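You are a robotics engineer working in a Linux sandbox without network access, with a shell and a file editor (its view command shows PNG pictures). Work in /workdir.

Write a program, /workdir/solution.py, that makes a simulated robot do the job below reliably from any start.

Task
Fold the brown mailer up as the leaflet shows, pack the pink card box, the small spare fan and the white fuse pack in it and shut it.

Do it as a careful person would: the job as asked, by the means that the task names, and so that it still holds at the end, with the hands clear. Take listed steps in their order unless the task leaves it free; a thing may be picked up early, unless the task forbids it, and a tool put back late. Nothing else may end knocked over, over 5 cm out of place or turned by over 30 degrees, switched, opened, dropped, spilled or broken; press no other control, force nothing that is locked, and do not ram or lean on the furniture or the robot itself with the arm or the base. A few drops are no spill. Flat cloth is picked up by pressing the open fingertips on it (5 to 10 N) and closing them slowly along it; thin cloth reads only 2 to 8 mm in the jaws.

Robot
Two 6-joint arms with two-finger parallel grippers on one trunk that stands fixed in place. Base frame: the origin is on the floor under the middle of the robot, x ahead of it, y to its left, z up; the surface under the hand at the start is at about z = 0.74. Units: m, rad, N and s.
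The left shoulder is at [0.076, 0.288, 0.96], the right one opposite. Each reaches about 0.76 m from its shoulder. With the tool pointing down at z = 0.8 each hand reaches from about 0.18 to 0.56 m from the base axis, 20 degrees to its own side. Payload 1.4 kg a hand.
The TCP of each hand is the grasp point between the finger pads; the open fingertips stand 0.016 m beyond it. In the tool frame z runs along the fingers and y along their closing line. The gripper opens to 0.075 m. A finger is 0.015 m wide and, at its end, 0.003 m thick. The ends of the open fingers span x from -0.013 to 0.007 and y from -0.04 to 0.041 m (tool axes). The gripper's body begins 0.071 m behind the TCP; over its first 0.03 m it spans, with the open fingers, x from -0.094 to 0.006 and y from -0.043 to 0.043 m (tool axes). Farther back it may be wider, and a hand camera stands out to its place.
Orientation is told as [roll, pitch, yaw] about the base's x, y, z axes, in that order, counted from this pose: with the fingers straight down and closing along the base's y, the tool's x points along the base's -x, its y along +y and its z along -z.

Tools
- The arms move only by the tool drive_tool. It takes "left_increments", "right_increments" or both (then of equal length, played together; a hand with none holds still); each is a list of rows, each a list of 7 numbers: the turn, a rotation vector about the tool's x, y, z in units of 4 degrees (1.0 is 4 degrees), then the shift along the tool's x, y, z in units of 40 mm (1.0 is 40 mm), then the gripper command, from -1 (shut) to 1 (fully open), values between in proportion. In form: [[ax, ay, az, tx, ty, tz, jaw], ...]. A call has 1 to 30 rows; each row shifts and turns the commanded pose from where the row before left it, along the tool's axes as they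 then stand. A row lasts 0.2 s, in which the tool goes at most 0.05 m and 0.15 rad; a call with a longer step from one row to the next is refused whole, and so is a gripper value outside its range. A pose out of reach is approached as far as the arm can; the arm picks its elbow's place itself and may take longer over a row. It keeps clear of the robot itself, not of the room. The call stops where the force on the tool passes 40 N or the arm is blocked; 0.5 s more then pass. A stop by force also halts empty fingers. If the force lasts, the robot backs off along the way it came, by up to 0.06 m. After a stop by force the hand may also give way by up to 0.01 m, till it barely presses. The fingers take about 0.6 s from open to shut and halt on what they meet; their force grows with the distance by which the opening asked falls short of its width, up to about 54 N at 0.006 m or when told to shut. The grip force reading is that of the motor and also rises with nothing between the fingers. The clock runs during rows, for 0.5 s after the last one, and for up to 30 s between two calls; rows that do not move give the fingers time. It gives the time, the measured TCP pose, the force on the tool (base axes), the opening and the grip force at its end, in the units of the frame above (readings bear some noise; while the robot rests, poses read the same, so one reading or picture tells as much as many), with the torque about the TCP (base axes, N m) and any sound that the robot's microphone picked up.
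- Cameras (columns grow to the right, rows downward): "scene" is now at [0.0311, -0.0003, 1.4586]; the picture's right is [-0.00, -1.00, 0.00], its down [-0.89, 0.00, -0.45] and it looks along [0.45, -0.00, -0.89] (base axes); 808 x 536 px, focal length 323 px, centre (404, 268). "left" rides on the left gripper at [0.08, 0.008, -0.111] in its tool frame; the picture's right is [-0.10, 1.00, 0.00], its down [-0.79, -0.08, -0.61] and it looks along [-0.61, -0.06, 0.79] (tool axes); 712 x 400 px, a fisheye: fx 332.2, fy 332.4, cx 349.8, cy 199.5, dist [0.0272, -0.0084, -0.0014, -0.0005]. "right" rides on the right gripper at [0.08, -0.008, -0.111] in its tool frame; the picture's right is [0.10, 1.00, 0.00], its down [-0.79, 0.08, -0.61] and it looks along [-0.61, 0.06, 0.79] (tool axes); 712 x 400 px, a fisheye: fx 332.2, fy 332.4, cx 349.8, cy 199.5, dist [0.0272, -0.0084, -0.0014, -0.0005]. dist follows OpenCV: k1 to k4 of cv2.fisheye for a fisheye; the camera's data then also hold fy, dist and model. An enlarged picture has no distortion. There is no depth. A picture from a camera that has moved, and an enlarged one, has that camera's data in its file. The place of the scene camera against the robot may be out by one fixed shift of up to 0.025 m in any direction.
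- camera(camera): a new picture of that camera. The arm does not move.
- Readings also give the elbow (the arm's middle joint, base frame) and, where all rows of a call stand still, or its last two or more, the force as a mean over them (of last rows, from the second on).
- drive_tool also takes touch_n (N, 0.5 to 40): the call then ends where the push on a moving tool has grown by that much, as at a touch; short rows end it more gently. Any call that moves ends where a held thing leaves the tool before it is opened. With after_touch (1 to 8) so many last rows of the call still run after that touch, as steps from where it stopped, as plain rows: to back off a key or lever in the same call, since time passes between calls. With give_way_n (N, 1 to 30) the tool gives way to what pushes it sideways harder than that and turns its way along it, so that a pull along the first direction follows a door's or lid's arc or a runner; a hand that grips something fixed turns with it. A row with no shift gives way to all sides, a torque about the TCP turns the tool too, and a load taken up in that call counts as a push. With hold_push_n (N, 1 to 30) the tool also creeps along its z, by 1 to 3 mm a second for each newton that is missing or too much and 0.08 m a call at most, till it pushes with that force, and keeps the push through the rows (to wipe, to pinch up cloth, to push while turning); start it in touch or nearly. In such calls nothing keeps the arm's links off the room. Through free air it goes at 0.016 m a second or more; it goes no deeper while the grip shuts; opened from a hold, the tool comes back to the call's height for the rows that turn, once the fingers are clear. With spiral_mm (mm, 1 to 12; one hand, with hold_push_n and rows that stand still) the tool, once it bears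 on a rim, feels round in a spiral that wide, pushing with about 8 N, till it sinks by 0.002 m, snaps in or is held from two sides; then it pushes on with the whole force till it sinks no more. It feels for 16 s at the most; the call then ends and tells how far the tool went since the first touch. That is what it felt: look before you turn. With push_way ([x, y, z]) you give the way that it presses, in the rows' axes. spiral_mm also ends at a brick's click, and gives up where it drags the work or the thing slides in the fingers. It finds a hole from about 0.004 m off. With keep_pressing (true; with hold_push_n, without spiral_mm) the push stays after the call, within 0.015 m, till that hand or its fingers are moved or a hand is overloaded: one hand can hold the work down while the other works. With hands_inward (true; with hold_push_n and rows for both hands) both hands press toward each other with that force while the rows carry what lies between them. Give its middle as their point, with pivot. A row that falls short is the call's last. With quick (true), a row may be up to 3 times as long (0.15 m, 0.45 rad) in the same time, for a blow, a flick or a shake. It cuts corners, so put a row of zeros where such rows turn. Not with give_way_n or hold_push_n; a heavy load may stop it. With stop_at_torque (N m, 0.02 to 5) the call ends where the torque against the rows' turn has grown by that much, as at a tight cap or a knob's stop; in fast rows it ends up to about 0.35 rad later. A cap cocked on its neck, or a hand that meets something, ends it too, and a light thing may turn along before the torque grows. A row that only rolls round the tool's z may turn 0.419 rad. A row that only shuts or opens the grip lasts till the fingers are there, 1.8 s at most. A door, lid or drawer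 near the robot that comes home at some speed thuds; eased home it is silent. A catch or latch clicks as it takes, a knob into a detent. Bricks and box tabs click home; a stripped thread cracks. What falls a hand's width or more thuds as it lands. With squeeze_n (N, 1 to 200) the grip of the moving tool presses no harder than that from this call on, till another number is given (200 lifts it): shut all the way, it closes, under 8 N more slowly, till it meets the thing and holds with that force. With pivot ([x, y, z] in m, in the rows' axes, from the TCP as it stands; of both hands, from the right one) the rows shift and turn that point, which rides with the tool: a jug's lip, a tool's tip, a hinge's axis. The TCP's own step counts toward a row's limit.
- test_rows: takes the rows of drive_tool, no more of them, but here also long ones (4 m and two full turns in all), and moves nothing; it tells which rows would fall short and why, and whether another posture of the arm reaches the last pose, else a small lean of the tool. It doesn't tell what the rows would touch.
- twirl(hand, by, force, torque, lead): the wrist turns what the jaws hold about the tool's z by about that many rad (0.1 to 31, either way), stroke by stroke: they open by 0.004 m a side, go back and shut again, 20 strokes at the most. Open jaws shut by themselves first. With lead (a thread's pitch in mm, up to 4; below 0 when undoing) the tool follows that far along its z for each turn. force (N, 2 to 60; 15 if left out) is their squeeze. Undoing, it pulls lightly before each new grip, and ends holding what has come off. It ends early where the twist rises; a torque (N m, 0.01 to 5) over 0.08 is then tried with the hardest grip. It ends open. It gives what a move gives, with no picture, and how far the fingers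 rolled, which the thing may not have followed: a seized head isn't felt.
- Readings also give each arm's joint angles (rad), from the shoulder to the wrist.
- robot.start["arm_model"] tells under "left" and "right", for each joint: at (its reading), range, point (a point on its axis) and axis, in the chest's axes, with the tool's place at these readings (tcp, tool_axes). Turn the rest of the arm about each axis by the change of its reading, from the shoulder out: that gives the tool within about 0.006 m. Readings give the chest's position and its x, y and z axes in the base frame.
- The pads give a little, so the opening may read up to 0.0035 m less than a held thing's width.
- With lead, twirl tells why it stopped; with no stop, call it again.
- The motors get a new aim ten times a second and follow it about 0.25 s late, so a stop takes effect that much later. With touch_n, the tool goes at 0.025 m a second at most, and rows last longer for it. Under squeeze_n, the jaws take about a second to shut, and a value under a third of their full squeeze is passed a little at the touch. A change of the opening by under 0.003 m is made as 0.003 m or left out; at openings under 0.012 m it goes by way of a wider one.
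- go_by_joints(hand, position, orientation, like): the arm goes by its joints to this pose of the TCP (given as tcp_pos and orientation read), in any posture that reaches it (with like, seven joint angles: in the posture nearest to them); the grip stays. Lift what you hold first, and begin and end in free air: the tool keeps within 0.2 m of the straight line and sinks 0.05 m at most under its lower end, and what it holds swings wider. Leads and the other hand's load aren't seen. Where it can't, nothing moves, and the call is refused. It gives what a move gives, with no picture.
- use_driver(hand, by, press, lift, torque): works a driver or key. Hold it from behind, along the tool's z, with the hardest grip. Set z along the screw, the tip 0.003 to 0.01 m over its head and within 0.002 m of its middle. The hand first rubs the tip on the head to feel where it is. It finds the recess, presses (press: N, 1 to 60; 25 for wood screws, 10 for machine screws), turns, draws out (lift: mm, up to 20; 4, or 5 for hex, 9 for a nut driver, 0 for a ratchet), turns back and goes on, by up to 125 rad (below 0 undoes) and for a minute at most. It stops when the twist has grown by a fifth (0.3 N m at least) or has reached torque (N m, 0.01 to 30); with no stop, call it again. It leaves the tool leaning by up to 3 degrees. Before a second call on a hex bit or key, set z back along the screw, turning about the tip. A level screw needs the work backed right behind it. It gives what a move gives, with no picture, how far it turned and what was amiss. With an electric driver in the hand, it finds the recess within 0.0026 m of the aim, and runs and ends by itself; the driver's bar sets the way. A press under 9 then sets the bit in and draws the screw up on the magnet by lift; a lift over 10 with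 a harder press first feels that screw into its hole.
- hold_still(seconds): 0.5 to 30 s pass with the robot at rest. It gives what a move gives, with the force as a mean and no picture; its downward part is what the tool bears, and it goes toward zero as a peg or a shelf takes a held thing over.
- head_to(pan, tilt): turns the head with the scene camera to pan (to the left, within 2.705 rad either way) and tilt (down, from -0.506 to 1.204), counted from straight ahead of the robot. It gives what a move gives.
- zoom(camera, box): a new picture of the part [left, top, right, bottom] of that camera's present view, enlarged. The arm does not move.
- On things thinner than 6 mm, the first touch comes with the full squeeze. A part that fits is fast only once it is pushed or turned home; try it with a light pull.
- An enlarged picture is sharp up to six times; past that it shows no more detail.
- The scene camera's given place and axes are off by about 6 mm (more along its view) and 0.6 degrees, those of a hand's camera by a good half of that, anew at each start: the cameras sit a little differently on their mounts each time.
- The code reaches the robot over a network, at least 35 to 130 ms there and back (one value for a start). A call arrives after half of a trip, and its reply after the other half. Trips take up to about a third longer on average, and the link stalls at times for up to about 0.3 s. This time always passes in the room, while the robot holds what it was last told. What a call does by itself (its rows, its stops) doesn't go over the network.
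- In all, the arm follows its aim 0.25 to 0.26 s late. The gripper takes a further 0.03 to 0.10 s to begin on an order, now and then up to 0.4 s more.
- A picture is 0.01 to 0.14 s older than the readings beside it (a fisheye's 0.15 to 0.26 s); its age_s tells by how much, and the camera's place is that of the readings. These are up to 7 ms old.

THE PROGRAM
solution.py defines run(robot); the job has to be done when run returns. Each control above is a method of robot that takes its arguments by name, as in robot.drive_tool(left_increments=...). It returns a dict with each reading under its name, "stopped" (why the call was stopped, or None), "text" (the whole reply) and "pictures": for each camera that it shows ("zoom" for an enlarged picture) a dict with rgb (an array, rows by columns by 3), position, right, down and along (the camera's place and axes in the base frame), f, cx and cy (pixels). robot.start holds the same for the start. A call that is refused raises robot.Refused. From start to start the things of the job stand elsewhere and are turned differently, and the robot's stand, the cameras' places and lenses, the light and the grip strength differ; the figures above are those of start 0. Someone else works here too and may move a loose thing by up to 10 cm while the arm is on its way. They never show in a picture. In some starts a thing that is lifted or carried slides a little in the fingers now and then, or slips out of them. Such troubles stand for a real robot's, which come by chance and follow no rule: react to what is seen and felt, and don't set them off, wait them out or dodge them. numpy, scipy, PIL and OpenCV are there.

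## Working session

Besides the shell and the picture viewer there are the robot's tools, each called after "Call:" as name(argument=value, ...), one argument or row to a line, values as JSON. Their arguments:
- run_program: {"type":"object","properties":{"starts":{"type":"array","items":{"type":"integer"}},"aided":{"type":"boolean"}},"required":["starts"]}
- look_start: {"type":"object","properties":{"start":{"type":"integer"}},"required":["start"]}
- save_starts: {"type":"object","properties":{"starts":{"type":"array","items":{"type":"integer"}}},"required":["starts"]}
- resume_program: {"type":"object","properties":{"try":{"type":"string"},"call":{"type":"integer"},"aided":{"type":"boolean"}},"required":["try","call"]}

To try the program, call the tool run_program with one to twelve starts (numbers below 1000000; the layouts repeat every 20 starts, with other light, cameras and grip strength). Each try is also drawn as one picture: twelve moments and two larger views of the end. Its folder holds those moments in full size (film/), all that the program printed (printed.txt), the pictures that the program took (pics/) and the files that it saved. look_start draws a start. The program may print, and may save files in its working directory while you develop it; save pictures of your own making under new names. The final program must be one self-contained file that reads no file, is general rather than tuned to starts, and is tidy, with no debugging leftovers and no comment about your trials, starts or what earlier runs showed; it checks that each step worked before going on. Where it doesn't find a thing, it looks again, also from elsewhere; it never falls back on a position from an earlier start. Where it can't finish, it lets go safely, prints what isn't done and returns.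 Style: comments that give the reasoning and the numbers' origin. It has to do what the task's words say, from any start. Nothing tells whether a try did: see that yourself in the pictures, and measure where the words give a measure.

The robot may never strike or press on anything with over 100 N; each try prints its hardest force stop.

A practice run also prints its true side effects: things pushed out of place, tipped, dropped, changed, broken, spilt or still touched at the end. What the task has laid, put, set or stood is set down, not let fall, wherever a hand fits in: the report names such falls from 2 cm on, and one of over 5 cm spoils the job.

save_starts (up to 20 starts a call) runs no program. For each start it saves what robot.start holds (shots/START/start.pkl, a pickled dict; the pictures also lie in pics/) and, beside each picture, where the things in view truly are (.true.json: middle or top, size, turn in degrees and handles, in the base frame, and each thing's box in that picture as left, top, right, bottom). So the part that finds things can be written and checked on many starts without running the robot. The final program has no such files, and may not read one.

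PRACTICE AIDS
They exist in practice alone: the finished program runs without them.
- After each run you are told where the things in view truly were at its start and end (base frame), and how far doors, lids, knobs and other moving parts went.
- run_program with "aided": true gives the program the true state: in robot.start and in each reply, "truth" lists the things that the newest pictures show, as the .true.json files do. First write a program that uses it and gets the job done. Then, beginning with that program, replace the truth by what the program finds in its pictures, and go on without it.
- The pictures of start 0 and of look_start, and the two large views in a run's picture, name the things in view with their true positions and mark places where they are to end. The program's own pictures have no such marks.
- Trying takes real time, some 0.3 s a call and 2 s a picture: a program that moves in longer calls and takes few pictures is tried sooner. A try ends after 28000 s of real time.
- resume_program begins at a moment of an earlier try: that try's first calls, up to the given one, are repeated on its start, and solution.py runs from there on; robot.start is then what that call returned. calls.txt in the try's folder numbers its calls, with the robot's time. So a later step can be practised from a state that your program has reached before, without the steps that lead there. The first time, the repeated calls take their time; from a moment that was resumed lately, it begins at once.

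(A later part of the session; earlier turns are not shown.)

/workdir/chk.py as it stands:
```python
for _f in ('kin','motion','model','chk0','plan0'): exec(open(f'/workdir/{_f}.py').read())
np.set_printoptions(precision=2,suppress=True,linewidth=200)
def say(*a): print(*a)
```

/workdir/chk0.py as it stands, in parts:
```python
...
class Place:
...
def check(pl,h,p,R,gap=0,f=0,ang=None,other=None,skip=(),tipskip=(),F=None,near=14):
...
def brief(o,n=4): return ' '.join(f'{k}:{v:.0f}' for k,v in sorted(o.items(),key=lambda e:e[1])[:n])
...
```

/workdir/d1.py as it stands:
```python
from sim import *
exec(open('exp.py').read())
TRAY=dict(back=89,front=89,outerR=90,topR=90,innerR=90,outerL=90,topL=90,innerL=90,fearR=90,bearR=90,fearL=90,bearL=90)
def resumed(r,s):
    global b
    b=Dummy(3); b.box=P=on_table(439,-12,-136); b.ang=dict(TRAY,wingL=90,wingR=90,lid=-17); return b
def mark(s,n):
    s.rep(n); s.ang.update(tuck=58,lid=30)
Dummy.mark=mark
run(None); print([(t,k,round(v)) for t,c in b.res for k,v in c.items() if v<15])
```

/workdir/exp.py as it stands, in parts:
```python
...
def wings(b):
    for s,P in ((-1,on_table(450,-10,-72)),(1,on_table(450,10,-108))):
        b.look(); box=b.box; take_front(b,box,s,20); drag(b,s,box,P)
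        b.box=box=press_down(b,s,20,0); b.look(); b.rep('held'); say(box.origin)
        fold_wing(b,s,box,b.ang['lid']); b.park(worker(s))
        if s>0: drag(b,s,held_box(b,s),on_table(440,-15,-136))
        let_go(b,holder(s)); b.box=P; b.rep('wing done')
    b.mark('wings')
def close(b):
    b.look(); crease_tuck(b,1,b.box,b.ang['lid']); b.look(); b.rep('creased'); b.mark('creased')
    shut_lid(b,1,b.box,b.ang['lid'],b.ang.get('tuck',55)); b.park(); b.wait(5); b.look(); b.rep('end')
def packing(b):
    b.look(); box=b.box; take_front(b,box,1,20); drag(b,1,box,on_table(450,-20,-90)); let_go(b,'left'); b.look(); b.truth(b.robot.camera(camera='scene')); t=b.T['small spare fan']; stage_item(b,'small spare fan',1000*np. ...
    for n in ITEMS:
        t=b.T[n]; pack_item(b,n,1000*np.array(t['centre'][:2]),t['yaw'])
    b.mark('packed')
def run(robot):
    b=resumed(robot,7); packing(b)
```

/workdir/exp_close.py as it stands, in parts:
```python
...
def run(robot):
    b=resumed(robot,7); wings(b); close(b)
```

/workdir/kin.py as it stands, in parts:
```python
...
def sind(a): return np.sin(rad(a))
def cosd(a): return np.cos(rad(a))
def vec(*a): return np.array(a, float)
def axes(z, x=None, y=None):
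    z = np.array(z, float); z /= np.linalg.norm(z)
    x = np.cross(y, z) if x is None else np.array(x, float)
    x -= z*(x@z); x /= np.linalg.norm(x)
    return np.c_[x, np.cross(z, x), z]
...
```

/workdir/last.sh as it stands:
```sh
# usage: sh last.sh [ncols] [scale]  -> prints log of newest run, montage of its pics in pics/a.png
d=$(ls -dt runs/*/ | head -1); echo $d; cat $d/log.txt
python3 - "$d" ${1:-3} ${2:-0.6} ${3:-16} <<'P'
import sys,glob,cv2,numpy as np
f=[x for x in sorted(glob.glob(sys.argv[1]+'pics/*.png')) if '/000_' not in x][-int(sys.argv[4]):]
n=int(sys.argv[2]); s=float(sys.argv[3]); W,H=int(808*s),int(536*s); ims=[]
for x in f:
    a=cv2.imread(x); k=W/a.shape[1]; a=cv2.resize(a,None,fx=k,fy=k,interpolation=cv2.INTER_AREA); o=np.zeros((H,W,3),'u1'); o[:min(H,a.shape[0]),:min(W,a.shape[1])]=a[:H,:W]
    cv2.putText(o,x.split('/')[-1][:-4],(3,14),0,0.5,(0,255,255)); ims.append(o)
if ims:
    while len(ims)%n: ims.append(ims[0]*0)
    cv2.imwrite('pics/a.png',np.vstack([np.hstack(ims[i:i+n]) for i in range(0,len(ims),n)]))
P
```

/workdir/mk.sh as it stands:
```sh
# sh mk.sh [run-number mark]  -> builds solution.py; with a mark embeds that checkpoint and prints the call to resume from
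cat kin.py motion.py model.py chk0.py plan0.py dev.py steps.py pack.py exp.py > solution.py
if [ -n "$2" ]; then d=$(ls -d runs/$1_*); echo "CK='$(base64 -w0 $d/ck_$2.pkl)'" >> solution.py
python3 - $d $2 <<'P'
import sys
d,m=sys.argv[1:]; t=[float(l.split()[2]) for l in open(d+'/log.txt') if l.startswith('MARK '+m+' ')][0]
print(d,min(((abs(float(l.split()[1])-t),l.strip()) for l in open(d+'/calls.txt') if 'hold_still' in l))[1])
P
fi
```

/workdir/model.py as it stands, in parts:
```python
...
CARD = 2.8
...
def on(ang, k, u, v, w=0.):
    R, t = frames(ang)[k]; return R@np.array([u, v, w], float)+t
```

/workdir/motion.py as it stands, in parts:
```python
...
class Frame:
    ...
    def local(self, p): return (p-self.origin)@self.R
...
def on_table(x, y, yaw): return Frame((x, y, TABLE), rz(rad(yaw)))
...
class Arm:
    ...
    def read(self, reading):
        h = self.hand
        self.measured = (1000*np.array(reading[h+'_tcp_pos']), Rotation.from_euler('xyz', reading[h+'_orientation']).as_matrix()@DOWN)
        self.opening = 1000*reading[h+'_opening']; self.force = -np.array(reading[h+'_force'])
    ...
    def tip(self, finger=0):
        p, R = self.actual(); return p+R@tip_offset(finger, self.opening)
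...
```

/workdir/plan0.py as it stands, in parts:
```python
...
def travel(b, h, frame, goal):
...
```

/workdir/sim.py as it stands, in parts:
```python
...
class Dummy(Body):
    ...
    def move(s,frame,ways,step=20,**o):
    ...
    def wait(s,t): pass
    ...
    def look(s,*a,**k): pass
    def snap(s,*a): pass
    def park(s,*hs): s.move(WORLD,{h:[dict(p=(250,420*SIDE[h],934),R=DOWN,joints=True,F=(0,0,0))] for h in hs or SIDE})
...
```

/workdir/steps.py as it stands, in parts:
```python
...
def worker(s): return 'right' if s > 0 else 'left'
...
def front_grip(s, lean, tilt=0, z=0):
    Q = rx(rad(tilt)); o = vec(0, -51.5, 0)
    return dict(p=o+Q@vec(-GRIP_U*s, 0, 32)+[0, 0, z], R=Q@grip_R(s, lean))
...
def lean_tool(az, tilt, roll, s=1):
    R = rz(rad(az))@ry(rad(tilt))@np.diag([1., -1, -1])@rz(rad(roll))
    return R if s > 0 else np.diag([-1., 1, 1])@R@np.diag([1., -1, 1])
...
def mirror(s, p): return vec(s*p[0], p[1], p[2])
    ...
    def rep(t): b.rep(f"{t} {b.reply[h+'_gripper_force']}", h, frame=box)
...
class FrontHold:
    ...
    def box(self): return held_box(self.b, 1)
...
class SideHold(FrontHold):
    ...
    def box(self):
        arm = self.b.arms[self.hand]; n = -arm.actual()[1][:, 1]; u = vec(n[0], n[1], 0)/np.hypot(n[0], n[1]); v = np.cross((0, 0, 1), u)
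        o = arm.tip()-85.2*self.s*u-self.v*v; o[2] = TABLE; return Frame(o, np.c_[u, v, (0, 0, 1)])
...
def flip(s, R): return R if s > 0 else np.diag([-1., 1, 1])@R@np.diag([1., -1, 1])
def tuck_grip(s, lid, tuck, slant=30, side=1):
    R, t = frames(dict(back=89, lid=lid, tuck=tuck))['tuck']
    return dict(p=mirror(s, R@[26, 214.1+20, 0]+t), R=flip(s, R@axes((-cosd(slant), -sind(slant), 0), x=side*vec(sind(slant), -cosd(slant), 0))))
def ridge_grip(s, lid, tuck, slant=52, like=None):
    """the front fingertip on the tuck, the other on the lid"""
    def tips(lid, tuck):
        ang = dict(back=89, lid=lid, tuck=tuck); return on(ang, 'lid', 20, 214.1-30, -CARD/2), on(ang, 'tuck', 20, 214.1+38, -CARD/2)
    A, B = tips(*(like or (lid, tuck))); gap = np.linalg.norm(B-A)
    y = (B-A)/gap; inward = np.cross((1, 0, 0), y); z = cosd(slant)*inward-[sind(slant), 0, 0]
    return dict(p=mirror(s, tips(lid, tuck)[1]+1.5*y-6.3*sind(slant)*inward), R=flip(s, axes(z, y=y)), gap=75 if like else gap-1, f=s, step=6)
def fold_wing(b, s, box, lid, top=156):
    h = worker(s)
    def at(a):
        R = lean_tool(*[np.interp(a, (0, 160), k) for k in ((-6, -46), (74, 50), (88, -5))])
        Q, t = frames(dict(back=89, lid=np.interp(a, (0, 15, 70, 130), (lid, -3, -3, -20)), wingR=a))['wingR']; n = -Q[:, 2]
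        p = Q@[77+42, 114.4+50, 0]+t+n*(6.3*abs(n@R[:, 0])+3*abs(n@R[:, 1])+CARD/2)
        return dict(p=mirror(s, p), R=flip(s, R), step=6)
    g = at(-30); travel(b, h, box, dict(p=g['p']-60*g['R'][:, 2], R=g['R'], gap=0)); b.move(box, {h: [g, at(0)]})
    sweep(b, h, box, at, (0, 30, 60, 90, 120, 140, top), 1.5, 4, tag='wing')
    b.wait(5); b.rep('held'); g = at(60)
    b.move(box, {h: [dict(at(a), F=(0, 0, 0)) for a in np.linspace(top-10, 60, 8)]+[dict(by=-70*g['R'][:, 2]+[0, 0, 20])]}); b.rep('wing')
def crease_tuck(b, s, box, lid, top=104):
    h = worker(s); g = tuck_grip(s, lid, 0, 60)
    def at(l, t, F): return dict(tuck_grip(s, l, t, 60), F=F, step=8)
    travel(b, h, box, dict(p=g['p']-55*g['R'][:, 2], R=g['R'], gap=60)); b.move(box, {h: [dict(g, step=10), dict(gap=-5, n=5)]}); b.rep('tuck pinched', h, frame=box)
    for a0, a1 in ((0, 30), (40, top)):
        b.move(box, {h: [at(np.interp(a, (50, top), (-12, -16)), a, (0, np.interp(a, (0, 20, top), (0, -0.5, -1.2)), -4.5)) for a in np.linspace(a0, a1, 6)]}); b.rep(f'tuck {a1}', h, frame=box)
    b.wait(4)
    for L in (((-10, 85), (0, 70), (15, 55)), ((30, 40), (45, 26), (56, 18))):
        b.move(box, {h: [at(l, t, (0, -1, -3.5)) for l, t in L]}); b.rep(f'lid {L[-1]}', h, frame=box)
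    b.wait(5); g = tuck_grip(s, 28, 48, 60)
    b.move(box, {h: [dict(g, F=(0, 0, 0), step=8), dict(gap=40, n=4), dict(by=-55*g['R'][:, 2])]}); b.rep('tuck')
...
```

View /workdir/pics/a.png

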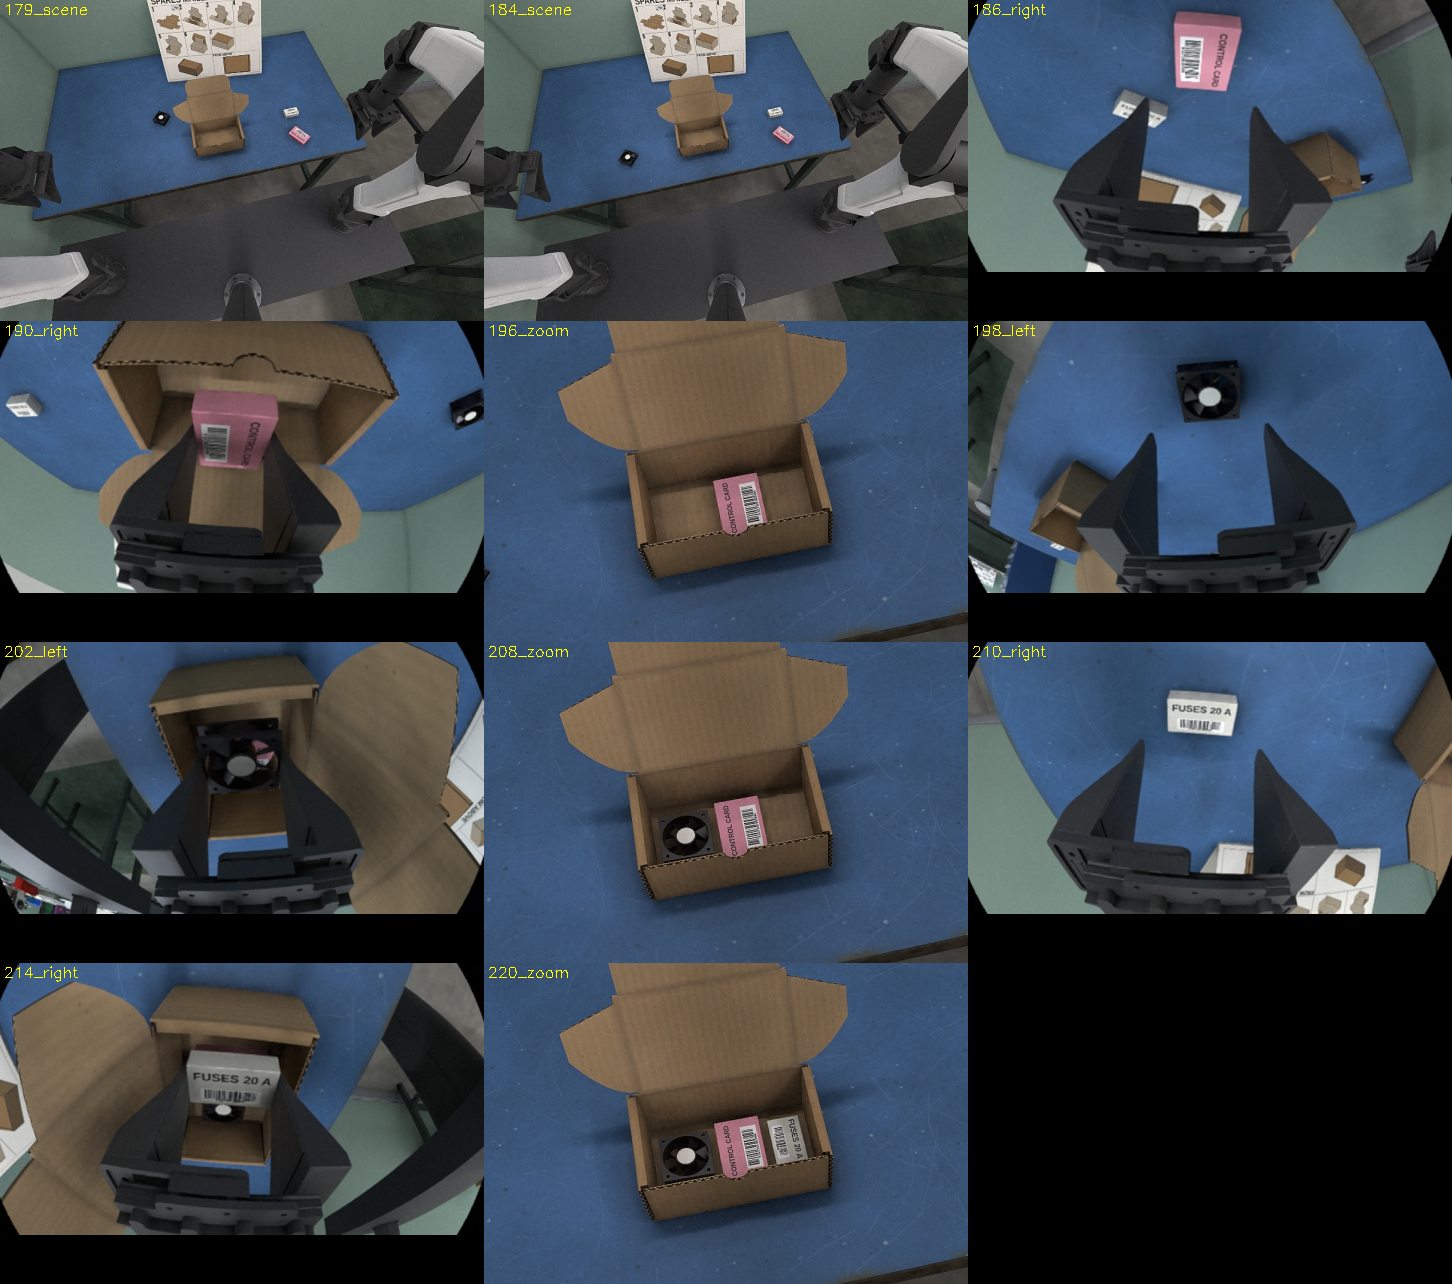

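```bash
cd /workdir; cat opt.py; cat > s3.py <<'E'
from sim import *
from opt import *
import sys
TRAY=dict(back=89,front=89,outerR=90,topR=81,innerR=99,outerL=90,topL=81,innerL=99,fearR=90,bearR=90,fearL=90,bearL=90,wingL=90,wingR=90)
def ridge(s,lid,tuck,slant,u=10,a=30,r=44):
    ang=dict(back=89,lid=lid,tuck=tuck); A,B=on(ang,'lid',u,214.1-a,-1.4),on(ang,'tuck',u,214.1+r,-1.4); gap=np.linalg.norm(B-A); y=(B-A)/gap
    inward=np.cross((1,0,0),y); z=cosd(slant)*inward-[sind(slant),0,0]
    return dict(p=mirror(s,B+1.5*y-6.3*abs(sind(slant))*inward),R=flip(s,axes(z,y=y)),gap=gap-1,f=s)
def ev(x,show=False):
    X,Y,yaw,sl1,sl2,az,tilt,roll,back=x; pl=Place(X,Y,yaw); res={}
    def add(t,o):
        for k,v in o.items(): res[t+k]=v*(1.5 if k=='joint' else 1)
    o,SA=check(pl,'left',(0,62,45),lean_tool(az,tilt,roll),0,ang=dict(TRAY,lid=30,tuck=70),tipskip=('back',)); 
    if 'back' in o: o['back']+=12
    add('A',o)
    for l,t,d in ((-17,0,0),(-17,0,55),(-15,60,0),(-back,120,0),(30,45,0),(12,66,55)):
        g=tuck_grip(1,l,t,sl1); o,S=check(pl,'right',g['p']-d*g['R'][:,2],g['R'],0,ang=dict(TRAY,lid=l,tuck=t),skip=('tuck',),tipskip=('lid',)); o.pop('lid',0); add(f'K{l:.0f},{t},{d}',o)
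    for l,t,d in ((12,70,0),(12,70,40),(36,70,0),(38,118,0),(68,116,0)):
        g=ridge(1,l,t,sl2); o,S=check(pl,'right',g['p']+[0,0,d],g['R'],g['gap'],1,other=SA if l>30 else None); add(f'R{l},{t},{d}',o)
    g=front_grip(1,20); o,S=check(pl,'left',g['p'],g['R']); add('H',o)
    if show: print(np.round(x).astype(int).tolist(),brief(res,7))
    v=np.array(list(res.values())); return -(-5*np.log(np.exp(-np.minimum(v,60)/5).sum())-0.3*back)
if __name__=='__main__':
  from scipy.optimize import minimize
  rng=np.random.default_rng(int(sys.argv[1]))
  lo=np.array([455,-200,-180,35,0,-270,0,-180,15]); hi=np.array([540,200,0,75,65,90,80,180,35])
  for k in range(4):
    C=rng.uniform(lo,hi,(150,9)); f=[ev(c) for c in C]; m=C[np.argmin(f)]; sg=(hi-lo)/6
    for it in range(18):
        C=np.clip(m+sg*rng.normal(size=(30,9)),lo,hi); f=np.array([ev(c) for c in C]); E=C[np.argsort(f)[:7]]; sg=0.75*sg+0.25*np.sqrt(((E-m)**2).mean(0)); m=E.mean(0)
    ev(m,True)
E
(timeout 500 python3 s3.py 0 &  timeout 500 python3 s3.py 1; wait)
```

```text
import numpy as np
def es(f,x0,sig,iters=30,pop=14,seed=0,lo=None,hi=None):
    """small diagonal evolution strategy (minimises)"""
    g=np.random.default_rng(seed); x=np.array(x0,float); s=np.array(sig,float); best=(f(x),x.copy())
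    for it in range(iters):
        X=x+s*g.standard_normal((pop,len(x)))
        if lo is not None: X=np.clip(X,lo,hi)
        y=np.array([f(a) for a in X]); k=np.argsort(y)[:pop//4+1]; w=np.log(len(k)+.5)-np.log(np.arange(1,len(k)+1)); w/=w.sum()
        if y[k[0]]<best[0]: best=(y[k[0]],X[k[0]].copy())
        s=0.8*s+0.2*np.sqrt(w@(X[k]-x)**2); x=w@X[k]
    y=f(x)
    return (x,y) if y<best[0]+0.5 else (best[1],best[0])
[472, 121, -122, 43, 60, -148, 28, -22, 19] Alid:-8 AwingL:-6 Atuck:-5 K-19,120,0wingR:-1 R36,70,0hands:5 K-19,120,0joint:6 Hjoint:10
[461, 114, -126, 46, 63, -87, 9, -20, 19] R36,70,0hands:-11 R38,118,0hands:-5 Alid:-1 Atuck:-1 K-19,120,0wingR:0 K-19,120,0joint:2 Hjoint:6
[471, 81, -127, 41, 53, -142, 31, -38, 25] Atuck:-9 Alid:-8 K-25,120,0wingR:0 R36,70,0hands:6 K-25,120,0joint:7 AwingL:9 Hjoint:11
[475, 114, -127, 45, 57, -137, 29, -45, 16] Atuck:-9 Alid:-4 K-16,120,0wingR:-0 K-16,120,0joint:1 Hjoint:3 R36,70,0hands:6 AwingL:8
[459, 105, -121, 41, 59, -155, 29, -19, 21] Alid:-5 AwingL:-1 K-21,120,0wingR:-0 K-21,120,0joint:3 Atuck:6 R36,70,0hands:7 Aback:11
[470, 129, -116, 39, 57, -144, 33, -70, 16] Atuck:-11 Alid:-10 AwingL:-5 K-16,120,0joint:1 K-16,120,0wingR:1 Aback:11 Hjoint:19
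[508, 108, -125, 41, 59, -116, 28, -27, 17] Atuck:-9 Alid:-6 R36,70,0hands:-5 K-17,120,0wingR:-0 R38,118,0hands:6 Hjoint:6 K-17,120,0joint:7
[464, 134, -119, 39, 53, -159, 35, -34, 22] Alid:-1 K-22,120,0wingR:1 AwingL:3 Aback:11 K-22,120,0joint:11 Atuck:12 Hjoint:13
```

```bash
cd /workdir && python3 - <<'P'
s=open('s3.py').read()
i=s.index("    o,SA="); j=s.index("    for l,t,d in ((-17")
s=s[:i]+"    SA=None\n"+s[j:]
s=s.replace("g=ridge(1,l,t,sl2)","g=ridge(1,l,t,sl2,20,np.interp(t,(70,116),(42,58)))").replace("other=SA if l>30 else None","ang=dict(TRAY,lid=l,tuck=t),tipskip=('lid','tuck')").replace("1,ang=dict(TRAY,lid=l,tuck=t),tipskip=('lid','tuck')); add","1,ang=dict(TRAY,lid=l,tuck=t),skip=('lid','tuck')); add")
s=s.replace("o.pop('lid',0);","o.pop('lid',0); o['wingR']=o.get('wingR',0)+10;")
open('s3.py','w').write(s)
P
(timeout 500 python3 s3.py 0 &  timeout 500 python3 s3.py 1; wait)
```

```text
[459, 4, -131, 61, 30, -228, 17, -29, 30] R68,116,0front:4 Hjoint:19 K-30,120,0joint:20 K-30,120,0wingR:21 K-17,0,55joint:24 K12,66,55joint:24 R38,118,0lid:30
[509, 109, -122, 38, 47, -131, 68, 67, 19] R68,116,0front:3 K-19,120,0joint:9 K-19,120,0wingR:11 Hjoint:11 R38,118,0lid:17 R68,116,0lid:17 R38,118,0tuck:18
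[466, 72, -126, 51, 39, -43, 64, -149, 26] R68,116,0front:4 K-26,120,0wingR:9 K-26,120,0joint:13 Hjoint:14 R38,118,0lid:24 R38,118,0tuck:24 R68,116,0wingR:24
[487, -2, -132, 56, 33, -81, 69, 84, 28] R68,116,0front:4 K-28,120,0joint:14 K-28,120,0wingR:15 Hjoint:16 R38,118,0wingR:28 R38,118,0lid:28 R38,118,0tuck:28
[477, -17, -133, 58, 31, -147, 43, -88, 30] R68,116,0front:4 K-30,120,0joint:16 K-30,120,0wingR:17 Hjoint:18 R38,118,0lid:30 R38,118,0tuck:30 K12,66,55joint:30
[468, 158, -117, 40, 49, -89, 21, -157, 17] R68,116,0front:3 K-17,120,0joint:9 Hjoint:10 K-17,120,0wingR:11 R38,118,0lid:15 R68,116,0lid:16 R38,118,0tuck:17
[469, -3, -131, 60, 32, -209, 48, 36, 30] R68,116,0front:4 K-30,120,0joint:18 Hjoint:18 K-30,120,0wingR:20 K-17,0,55joint:23 K12,66,55joint:26 R38,118,0wingR:29
[462, 74, -125, 48, 37, -164, 11, -154, 28] R68,116,0front:4 K-28,120,0wingR:10 K-28,120,0joint:16 Hjoint:16 K-28,120,0tuck:24 K30,45,0tuck:24 K-15,60,0tuck:24
```

```bash
cd /workdir && python3 - <<'P'
s=open('steps.py').read()
i=s.index('def ridge_grip'); j=s.index('def fold_wing')
s=s[:i]+'''def ridge_grip(s, lid, tuck, slant=32):
    """the front fingertip on the tuck, the other on the lid"""
    ang = dict(back=89, lid=lid, tuck=tuck)
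    A, B = on(ang, 'lid', 15, 214.1-np.interp(tuck, (70, 116), (42, 56)), -CARD/2), on(ang, 'tuck', 15, 214.1+44, -CARD/2); gap = np.linalg.norm(B-A)
    y = (B-A)/gap; inward = np.cross((1, 0, 0), y); z = cosd(slant)*inward-[sind(slant), 0, 0]
    return dict(p=mirror(s, B+1.5*y-6.3*sind(slant)*inward), R=flip(s, axes(z, y=y)), gap=gap-1, f=s, step=6)
'''+s[j:]
i=s.index('def crease_tuck')
s=s[:i]+'''def crease_tuck(b, s, box, lid, top=124):
    h = worker(s); g = tuck_grip(s, lid, 0, 60)
    def at(l, t, F): return dict(tuck_grip(s, l, t, 60), F=F, step=8)
    travel(b, h, box, dict(p=g['p']-55*g['R'][:, 2], R=g['R'], gap=60)); b.move(box, {h: [dict(g, step=10), dict(gap=-5, n=5)]}); b.rep('tuck pinched', h, frame=box)
    for a0, a1 in ((0, 30), (40, 90), (96, top)):
        b.move(box, {h: [at(np.interp(a, (50, top), (-18, -34)), a, (0, np.interp(a, (0, 20, top), (0, -0.5, -1.5)), -5)) for a in np.linspace(a0, a1, 6)]}); b.rep(f'tuck {a1}', h, frame=box)
    b.wait(5)
    for L in (((-25, 105), (-10, 85), (0, 70), (15, 60)), ((25, 55), (36, 50))):
        b.move(box, {h: [at(l, t, (0, -1, -3.5)) for l, t in L]}); b.rep(f'lid {L[-1]}', h, frame=box)
    b.wait(3); g = tuck_grip(s, 12, 66, 60)
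    b.move(box, {h: [dict(g, F=(0, 0, 0), step=8), dict(gap=40, n=4), dict(by=-55*g['R'][:, 2])]}); b.rep('tuck')
def shut_lid(b, s, box, lid, tuck):
    h = worker(s)
    def at(l, t, on_lid, on_tuck): return dict(ridge_grip(s, l, t), F=-on_lid*vec(0, cosd(l), sind(l))-on_tuck*vec(0, cosd(l+t), sind(l+t)))
    g = dict(ridge_grip(s, lid, tuck), gap=75); inward = -vec(0, cosd(lid+36), sind(lid+36))
    travel(b, h, box, dict(g, p=g['p']-45*inward)); b.move(box, {h: [g]}); b.snap(h); b.rep('on tuck', h, frame=box, f=s)
    for L in ([(lid+8, tuck, 0.6, 0.2), (28, tuck, 1.2, 0.3), (38, tuck+3, 1.4, 0.3)], [(39, 85, 0.8, 1), (40, 95, 0.9, 1.4)], [(41, 106, 1.3, 1.8), (42, 117, 1.7, 2.1)], [(49, 117, 1.7, 2), (56, 117, 1.7, 2)], [(62, 116, 1.7, 2), (67, 114, 1.7, 1.8)]):
        b.move(box, {h: [at(*e) for e in L]}); b.snap(h); b.rep(f'lid {L[-1][:2]} {np.round(ridge_grip(s,*L[-1][:2])["p"])}', h, frame=box, f=s)
    b.mark('tucked')
    R = flip(s, axes((-sind(32), 0, -cosd(32)), y=(0, -1, 0)))
    def press(l, F): return dict(p=mirror(s, on(dict(back=89, lid=l), 'lid', 15, 214.1-45, -CARD/2-3.5)), R=R, f=-s, gap=75, F=(0, 0, -F), step=5)
    b.move(box, {h: [press(68, 1.5)]}); b.snap(h); b.rep('tuck free', h, frame=box, f=-s)
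    b.move(box, {h: [press(l, 2.5) for l in (72, 78, 84, 90)]}); b.rep('down', h, frame=box, f=-s)
    b.move(box, {h: [press(93, 8)]}); b.rep('pressed', h, frame=box, f=-s); b.wait(8)
    b.move(box, {h: [dict(F=(0, 0, 0)), dict(by=(s*20, 0, 70), step=10)]}); b.rep('shut')
'''
open('steps.py','w').write(s)
s=open('exp.py').read().replace("on_table(440,-15,-136)","on_table(460,0,-131)").replace("b=resumed(robot,7); packing(b)","b=resumed(robot,7); wings(b); close(b)")
open('exp.py','w').write(s)
s=open('d1.py').read().replace("tuck=58,lid=30","tuck=70,lid=12").replace("(439,-12,-136)","(460,0,-131)").replace("run(None)","close(resumed(0,0))")
open('d1.py','w').write(s)
P
python3 d1.py; sh mk.sh 056 packed
```

```text
   CLOSE right -1 15 2
[('tuck pinched', 'jr', 9), ('tuck 124', 'jr', 11)]
runs/056_start7 175 512.0 s hold_still
```

```bash
cd /workdir && sed -i "s/crease_tuck(b,1,b.box,b.ang\['lid'\]); b.look()/crease_tuck(b,1,b.box,b.ang['lid']); b.move(b.box,{'right':[dict(by=(50,0,30))]}); b.park('right'); b.look()/" exp.py && python3 d1.py; sh mk.sh 056 packed
```

```text
[('tuck pinched', 'jr', 9), ('tuck 124', 'jr', 11)]
runs/056_start7 175 512.0 s hold_still
```

Call:
resume_program(
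  try="056_start7",
  call=175,
  aided=true,
)

```text
start 7: the program ran to its end; ended at 712 s after 77 calls; force stops 0; side effects: none; picture: runs/057_start7/film.png
truly, at the start (base frame, m): brown mailer middle [0.471, -0.017, 0.741], turned -84.0 degrees; pink card box middle [0.396, -0.326, 0.748], turned 34.0 degrees; brown mailer inside top [0.475, -0.017, 0.743], turned -84.0 degrees; small spare fan middle [0.555, 0.193, 0.748], turned 56.0 degrees; white fuse pack middle [0.508, -0.331, 0.748], turned 91.0 degrees; brown mailer right front ear middle [0.401, -0.132, 0.741], turned to -0.0 degrees (shut 90.0, open 0.0); brown mailer right inner wall middle [0.49, -0.205, 0.741], turned to -0.0 degrees (shut 90.0, open 0.0); brown mailer right wall top middle [0.487, -0.171, 0.741], turned to -0.0 degrees (shut 90.0, open 0.0); brown mailer right outer wall middle [0.483, -0.136, 0.741], turned to -0.0 degrees (shut 90.0, open 0.0); brown mailer front wall middle [0.389, -0.026, 0.741], turned to 0.0 degrees (shut 90.0, open 0.0); brown mailer right back ear middle [0.563, -0.116, 0.741], turned to 0.0 degrees (shut 90.0, open 0.0); brown mailer left inner wall middle [0.451, 0.171, 0.741], turned to -0.0 degrees (shut 90.0, open 0.0); brown mailer left front ear middle [0.379, 0.082, 0.741], turned to -0.0 degrees (shut 90.0, open 0.0); brown mailer back wall middle [0.554, -0.008, 0.741], turned to -0.0 degrees (shut 90.0, open 0.0); brown mailer left wall top middle [0.455, 0.137, 0.741], turned to -0.0 degrees (shut 90.0, open 0.0); brown mailer right lid wing middle [0.645, -0.1, 0.741], turned to 0.0 degrees (shut 90.0, open 0.0)
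truly, at the end (base frame, m): brown mailer middle [0.423, 0.023, 0.741], turned -130.0 degrees; pink card box middle [0.423, 0.013, 0.751], turned -40.0 degrees; brown mailer inside top [0.426, 0.02, 0.743], turned -130.0 degrees; small spare fan middle [0.469, 0.043, 0.751], turned -40.0 degrees; white fuse pack middle [0.392, -0.022, 0.751], turned 140.0 degrees; brown mailer right lid wing middle [0.384, -0.053, 0.848], turned to 74.3 degrees (shut 90.0, open 0.0); brown mailer front wall middle [0.384, 0.056, 0.773], turned to 90.4 degrees (shut 90.0, open 0.0); brown mailer left wall top middle [0.478, 0.088, 0.805], turned to 81.1 degrees (shut 90.0, open 0.0); brown mailer right wall top middle [0.368, -0.042, 0.805], turned to 80.7 degrees (shut 90.0, open 0.0); brown mailer right back ear middle [0.39, -0.06, 0.771], turned to 89.5 degrees (shut 90.0, open 0.0); brown mailer left lid wing middle [0.487, 0.07, 0.848], turned to 90.2 degrees (shut 90.0, open 0.0); brown mailer tuck flap middle [0.425, 0.022, 0.904], turned to 73.8 degrees (shut 90.0, open 0.0); brown mailer right outer wall middle [0.366, -0.044, 0.773], turned to 89.6 degrees (shut 90.0, open 0.0); brown mailer left outer wall middle [0.48, 0.09, 0.773], turned to 89.6 degrees (shut 90.0, open 0.0); brown mailer left inner wall middle [0.476, 0.085, 0.775], turned to 98.2 degrees (shut 90.0, open 0.0); brown mailer right inner wall middle [0.37, -0.039, 0.775], turned to 98.6 degrees (shut 90.0, open 0.0)
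truly, parts that move: brown mailer right front ear turns from 90 (shut) to 0 (open) degrees: -0 at the start, -0 to 89.5 on the way, 89.5 at the end; brown mailer right inner wall turns from 90 (shut) to 0 (open) degrees: -0 at the start, -0 to 98.6 on the way, 98.6 at the end; brown mailer right wall top turns from 90 (shut) to 0 (open) degrees: -0 at the start, -0 to 81 on the way, 80.7 at the end; brown mailer right outer wall turns from 90 (shut) to 0 (open) degrees: -0 at the start, -0 to 89.6 on the way, 89.6 at the end; brown mailer front wall turns from 90 (shut) to 0 (open) degrees: 0 at the start, 0 to 91.2 on the way, 90.4 at the end; brown mailer right back ear turns from 90 (shut) to 0 (open) degrees: 0 at the start, 0 to 89.5 on the way, 89.5 at the end; brown mailer left inner wall turns from 90 (shut) to 0 (open) degrees: -0 at the start, -0 to 99.1 on the way, 98.2 at the end; brown mailer left front ear turns from 90 (shut) to 0 (open) degrees: -0 at the start, -0 to 89.5 on the way, 89.5 at the end
```

```bash
cd /workdir && sh last.sh 3 0.6 12
```

```text
runs/057_start7/
held M=(448,-11,0,-72.0,0) fearR=90 innerR=98 topR=81 outerR=90 front=90 bearR=90 innerL=99 fearL=90 back=89 topL=80 outerL=90 bearL=89 wingL=-1 lid=-21
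[447.61 -13.36 740.  ]
wing 30 f1.5 lag4 M=(448,-11,1,-72.0,1) front=91 back=91 wingL=16 lid=-18
wing 60 f2.0 lag1 M=(447,-11,1,-72.0,1) wingL=54
wing 90 f2.2 lag-4 M=(448,-11,1,-72.0,0) front=90 wingL=94 lid=-12
wing 120 f1.5 lag-1 M=(448,-11,0,-72.0,0) wingL=123 lid=-19
wing 140 f1.3 lag0 wingL=140 lid=-21
wing 156 f1.4 lag-0 back=89 wingL=154 lid=-22
held bearR=89
wing wingL=90 lid=-18
wing done bearR=90 topL=81
held M=(444,9,1,-108.0,0) innerL=98 lid=-17
[444.3   14.16 740.  ]
wing 30 f1.5 lag2 M=(443,10,1,-108.0,1) front=91 wingR=16
wing 60 f1.8 lag2 M=(443,10,1,-109.0,1) wingR=52
wing 90 f2.2 lag-7 M=(444,10,1,-108.0,0) front=90 wingR=101 lid=-14
wing 120 f1.2 lag-3 M=(444,10,0,-108.0,0) wingR=128 lid=-19
wing 140 f0.7 lag-1 wingR=144 lid=-21
wing 156 f0.4 lag-0 wingR=157
held 
wing M=(444,10,1,-108.0,0) wingR=92 lid=-17
wing done M=(455,-1,0,-131.0,0)
MARK wings 624.8
tuck pinched r[26,89,172] g2 F[-1,1,-2] M=(455,-1,1,-131.0,0) lid=-18 tuck=1
tuck 30 r[28,70,175] g2 F[-1,0,-4] M=(456,-3,1,-131.0,0) back=90 lid=-10 tuck=19
tuck 90 r[28,81,160] g2 F[1,-1,-7] M=(454,0,4,-132.0,3) lid=-21 tuck=88
tuck 124 r[28,90,146] g2 F[-5,0,-9] M=(453,1,1,-132.0,1) lid=-33 tuck=124
lid (15, 60) r[27,11,166] g2 F[0,-1,-2] M=(452,4,1,-131.0,0) back=91 lid=9 tuck=64
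lid (36, 50) r[26,-27,148] g2 F[-4,0,-6] M=(451,4,0,-131.0,0) lid=33 tuck=52
tuck lid=9 tuck=68
creased 
MARK creased 666.1
on tuck r[14,-2,175] g75 F[6,-6,-1] 
lid (38, 71.0) [ 15. -50. 135.] r[14,-49,134] g71 F[4,-2,-1] M=(451,4,1,-131.0,0) lid=33 tuck=80
lid (40, 95) [ 15. -44. 116.] r[14,-42,117] g63 F[2,0,-3] M=(451,5,0,-131.0,0) lid=34 tuck=100
lid (42, 117) [ 15. -32. 103.] r[13,-32,107] g56 F[4,-1,-5] M=(450,5,0,-131.0,0) lid=33 tuck=121
lid (56, 117) [ 15. -39.  81.] r[13,-34,88] g53 F[0,0,-3] lid=43 tuck=124
lid (67, 114) [ 15. -43.  63.] r[10,-26,73] g56 F[1,-1,-7] M=(449,6,0,-132.0,0) lid=31 tuck=116
MARK tucked 684.3
tuck free r[10,23,100] g75 F[-1,-1,-1] M=(440,16,0,-131.0,0) lid=19 tuck=74
down r[10,22,96] g75 F[-4,-2,-14] lid=21 tuck=76
pressed r[11,21,94] g75 F[-6,-1,-17] 
shut M=(425,23,0,-131.0,0) lid=16 tuck=74
end M=(423,23,0,-130.0,0) innerR=99 wingR=74
```

View /workdir/pics/a.png

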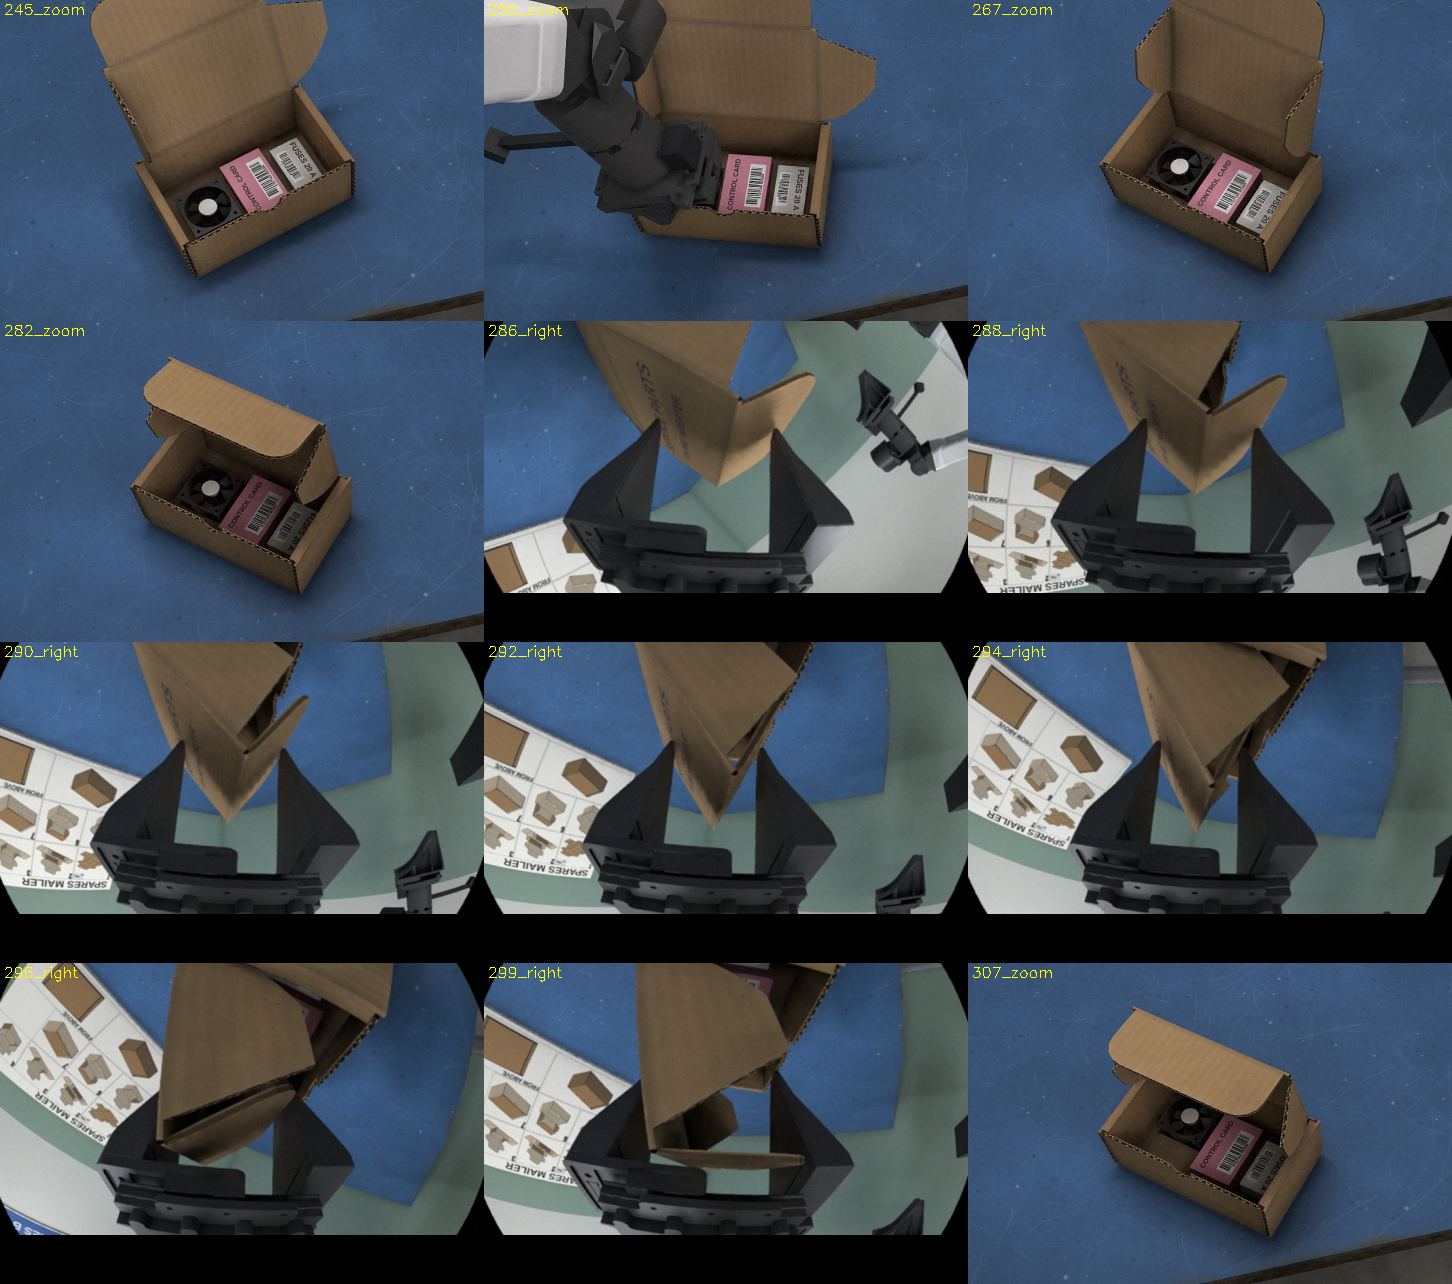

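```bash
cd /workdir && python3 - <<'P'
s=open('steps.py').read()
s=s.replace("ang = dict(back=89, lid=lid, tuck=tuck)\n    A, B = on(ang, 'lid', 15, 214.1-np.interp(tuck, (70, 116), (42, 56)), -CARD/2), on(ang, 'tuck', 15, 214.1+44, -CARD/2)","ang = dict(back=90.5, lid=lid, tuck=tuck)\n    A, B = on(ang, 'lid', 15, 214.1-34, -CARD/2), on(ang, 'tuck', 15, 214.1+41, -CARD/2)")
i=s.index("    for L in ([(lid+8"); j=s.index("    b.mark('tucked')")
s=s[:i]+'''    extra = np.zeros(3)
    for L in ([(lid+8, tuck, 0.6, 0.2), (28, tuck, 1.2, 0.3), (38, tuck+3, 1.3, 0.3)], [(39, 85, 0.8, 1), (40, 95, 0.9, 1.4)], [(41, 106, 1.1, 1.8), (42, 116, 1.4, 2.1)], [(47, 116, 1.5, 2), (52, 116, 1.5, 2)], [(56, 116, 1.5, 2), (60, 116, 1.5, 2)], [(64, 115, 1.5, 2), (68, 113, 1.5, 1.8)]):
        b.move(box, {h: [dict(w, p=w['p']+extra) for w in (at(*e) for e in L)]}); want = ridge_grip(s, *L[-1][:2])['p']
        b.snap(h); b.rep(f'lid {L[-1][:2]} {np.round(want)} {np.round(extra)}', h, frame=box, f=s)
        extra = np.clip(extra+0.8*(want-box.local(b.arms[h].tip(s))), -10, 10)
'''+s[j:]
s=s.replace("214.1-45, -CARD/2-3.5","214.1-32, -CARD/2-3").replace("g = dict(ridge_grip(s, lid, tuck), gap=75)","g = ridge_grip(s, lid, tuck); g['gap'] += 4")
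open('steps.py','w').write(s)
s=open('exp.py').read().replace("b=resumed(robot,7); wings(b); close(b)","b=resumed(robot,7); shut_lid(b,1,b.box,b.ang['lid'],b.ang.get('tuck',55)); b.park(); b.wait(5); b.look(); b.rep('end')")
open('exp.py','w').write(s)
P
python3 d1.py; sh mk.sh 057 creased
```

```text
[('tuck pinched', 'jr', 9), ('tuck 124', 'jr', 11)]
runs/057_start7 229 666.1 s hold_still
```

Call:
resume_program(
  try="057_start7",
  call=229,
  aided=true,
)

```text
start 7: the program ran to its end; ended at 712 s after 25 calls; force stops 0; side effects: none; picture: runs/058_start7/film.png
truly, at the start (base frame, m): brown mailer middle [0.471, -0.017, 0.741], turned -84.0 degrees; pink card box middle [0.396, -0.326, 0.748], turned 34.0 degrees; brown mailer inside top [0.475, -0.017, 0.743], turned -84.0 degrees; small spare fan middle [0.555, 0.193, 0.748], turned 56.0 degrees; white fuse pack middle [0.508, -0.331, 0.748], turned 91.0 degrees; brown mailer right front ear middle [0.401, -0.132, 0.741], turned to -0.0 degrees (shut 90.0, open 0.0); brown mailer right inner wall middle [0.49, -0.205, 0.741], turned to -0.0 degrees (shut 90.0, open 0.0); brown mailer right wall top middle [0.487, -0.171, 0.741], turned to -0.0 degrees (shut 90.0, open 0.0); brown mailer right outer wall middle [0.483, -0.136, 0.741], turned to -0.0 degrees (shut 90.0, open 0.0); brown mailer front wall middle [0.389, -0.026, 0.741], turned to 0.0 degrees (shut 90.0, open 0.0); brown mailer right back ear middle [0.563, -0.116, 0.741], turned to 0.0 degrees (shut 90.0, open 0.0); brown mailer left inner wall middle [0.451, 0.171, 0.741], turned to -0.0 degrees (shut 90.0, open 0.0); brown mailer left front ear middle [0.379, 0.082, 0.741], turned to -0.0 degrees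 (shut 90.0, open 0.0); brown mailer back wall middle [0.554, -0.008, 0.741], turned to -0.0 degrees (shut 90.0, open 0.0); brown mailer left wall top middle [0.455, 0.137, 0.741], turned to -0.0 degrees (shut 90.0, open 0.0); brown mailer right lid wing middle [0.645, -0.1, 0.741], turned to 0.0 degrees (shut 90.0, open 0.0)
truly, at the end (base frame, m): brown mailer middle [0.445, 0.008, 0.741], turned -132.0 degrees; pink card box middle [0.441, 0.0, 0.751], turned -42.0 degrees; white fuse pack middle [0.41, -0.033, 0.751], turned 138.0 degrees; brown mailer tuck flap middle [0.403, 0.046, 0.852], turned to 58.5 degrees (shut 90.0, open 0.0); brown mailer right wall top middle [0.387, -0.055, 0.805], turned to 80.7 degrees (shut 90.0, open 0.0); brown mailer right lid wing middle [0.391, -0.046, 0.815], turned to 92.2 degrees (shut 90.0, open 0.0); brown mailer right outer wall middle [0.385, -0.058, 0.773], turned to 89.6 degrees (shut 90.0, open 0.0); brown mailer right inner wall middle [0.39, -0.052, 0.775], turned to 98.5 degrees (shut 90.0, open 0.0); brown mailer front wall middle [0.407, 0.042, 0.773], turned to 90.9 degrees (shut 90.0, open 0.0); brown mailer left lid wing middle [0.494, 0.067, 0.815], turned to 90.3 degrees (shut 90.0, open 0.0); brown mailer left wall top middle [0.502, 0.071, 0.805], turned to 81.1 degrees (shut 90.0, open 0.0)
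truly, parts that move: brown mailer right front ear turns from 90 (shut) to 0 (open) degrees: -0 at the start, -0 to 89.5 on the way, 89.5 at the end; brown mailer right inner wall turns from 90 (shut) to 0 (open) degrees: -0 at the start, -0 to 98.5 on the way, 98.5 at the end; brown mailer right wall top turns from 90 (shut) to 0 (open) degrees: -0 at the start, -0 to 80.9 on the way, 80.7 at the end; brown mailer right outer wall turns from 90 (shut) to 0 (open) degrees: -0 at the start, -0 to 89.6 on the way, 89.6 at the end; brown mailer front wall turns from 90 (shut) to 0 (open) degrees: 0 at the start, 0 to 91.2 on the way, 90.9 at the end; brown mailer right back ear turns from 90 (shut) to 0 (open) degrees: 0 at the start, 0 to 89.5 on the way, 89.5 at the end; brown mailer left inner wall turns from 90 (shut) to 0 (open) degrees: -0 at the start, -0 to 98.8 on the way, 98.2 at the end; brown mailer left front ear turns from 90 (shut) to 0 (open) degrees: -0 at the start, -0 to -0 on the way, -0 at the end
```

```bash
cd /workdir && sh last.sh 3 0.6 9
```

```text
runs/058_start7/
on tuck r[14,-4,174] g67 F[4,-4,0] M=(451,4,0,-131.0,0) fearR=90 innerR=98 topR=81 outerR=90 front=90 bearR=90 innerL=98 fearL=90 back=91 topL=81 wingR=92 outerL=90 bearL=89 wingL=90 lid=10 tuck=68
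lid (38, 71.0) [ 15. -51. 134.] [0. 0. 0.] r[14,-49,132] g61 F[3,-2,-2] M=(451,4,1,-131.0,1) lid=36 tuck=80
lid (40, 95) [ 15. -45. 115.] [ 1. -2.  2.] r[15,-44,116] g50 F[0,-1,-1] M=(451,4,0,-131.0,0) lid=39 tuck=96
lid (42, 116) [ 15. -35. 103.] [ 1. -3.  1.] r[15,-35,107] g42 F[1,0,-2] M=(450,5,0,-131.0,0) lid=38 tuck=116
lid (52, 116) [ 15. -41.  87.] [ 1. -3. -2.] r[15,-41,89] g42 F[-1,0,-5] lid=50 tuck=117
lid (60, 116) [ 15. -43.  74.] [ 1. -3. -4.] r[15,-42,75] g42 F[0,1,-5] lid=59
lid (68, 113) [ 15. -46.  61.] [ 1. -4. -4.] r[14,-45,64] g42 F[-3,0,-6] lid=66 tuck=116
MARK tucked 684.5
tuck free r[14,2,95] g75 F[-1,-2,0] M=(446,8,1,-132.0,0) front=89 lid=57 tuck=76
down r[15,-6,73] g75 F[-1,-2,-6] M=(446,8,0,-132.0,0) front=90 lid=83 tuck=66
pressed r[16,-7,69] g75 F[-5,-2,-12] front=91 lid=86 tuck=56
shut M=(445,8,0,-132.0,0) lid=53 tuck=58
end 
```

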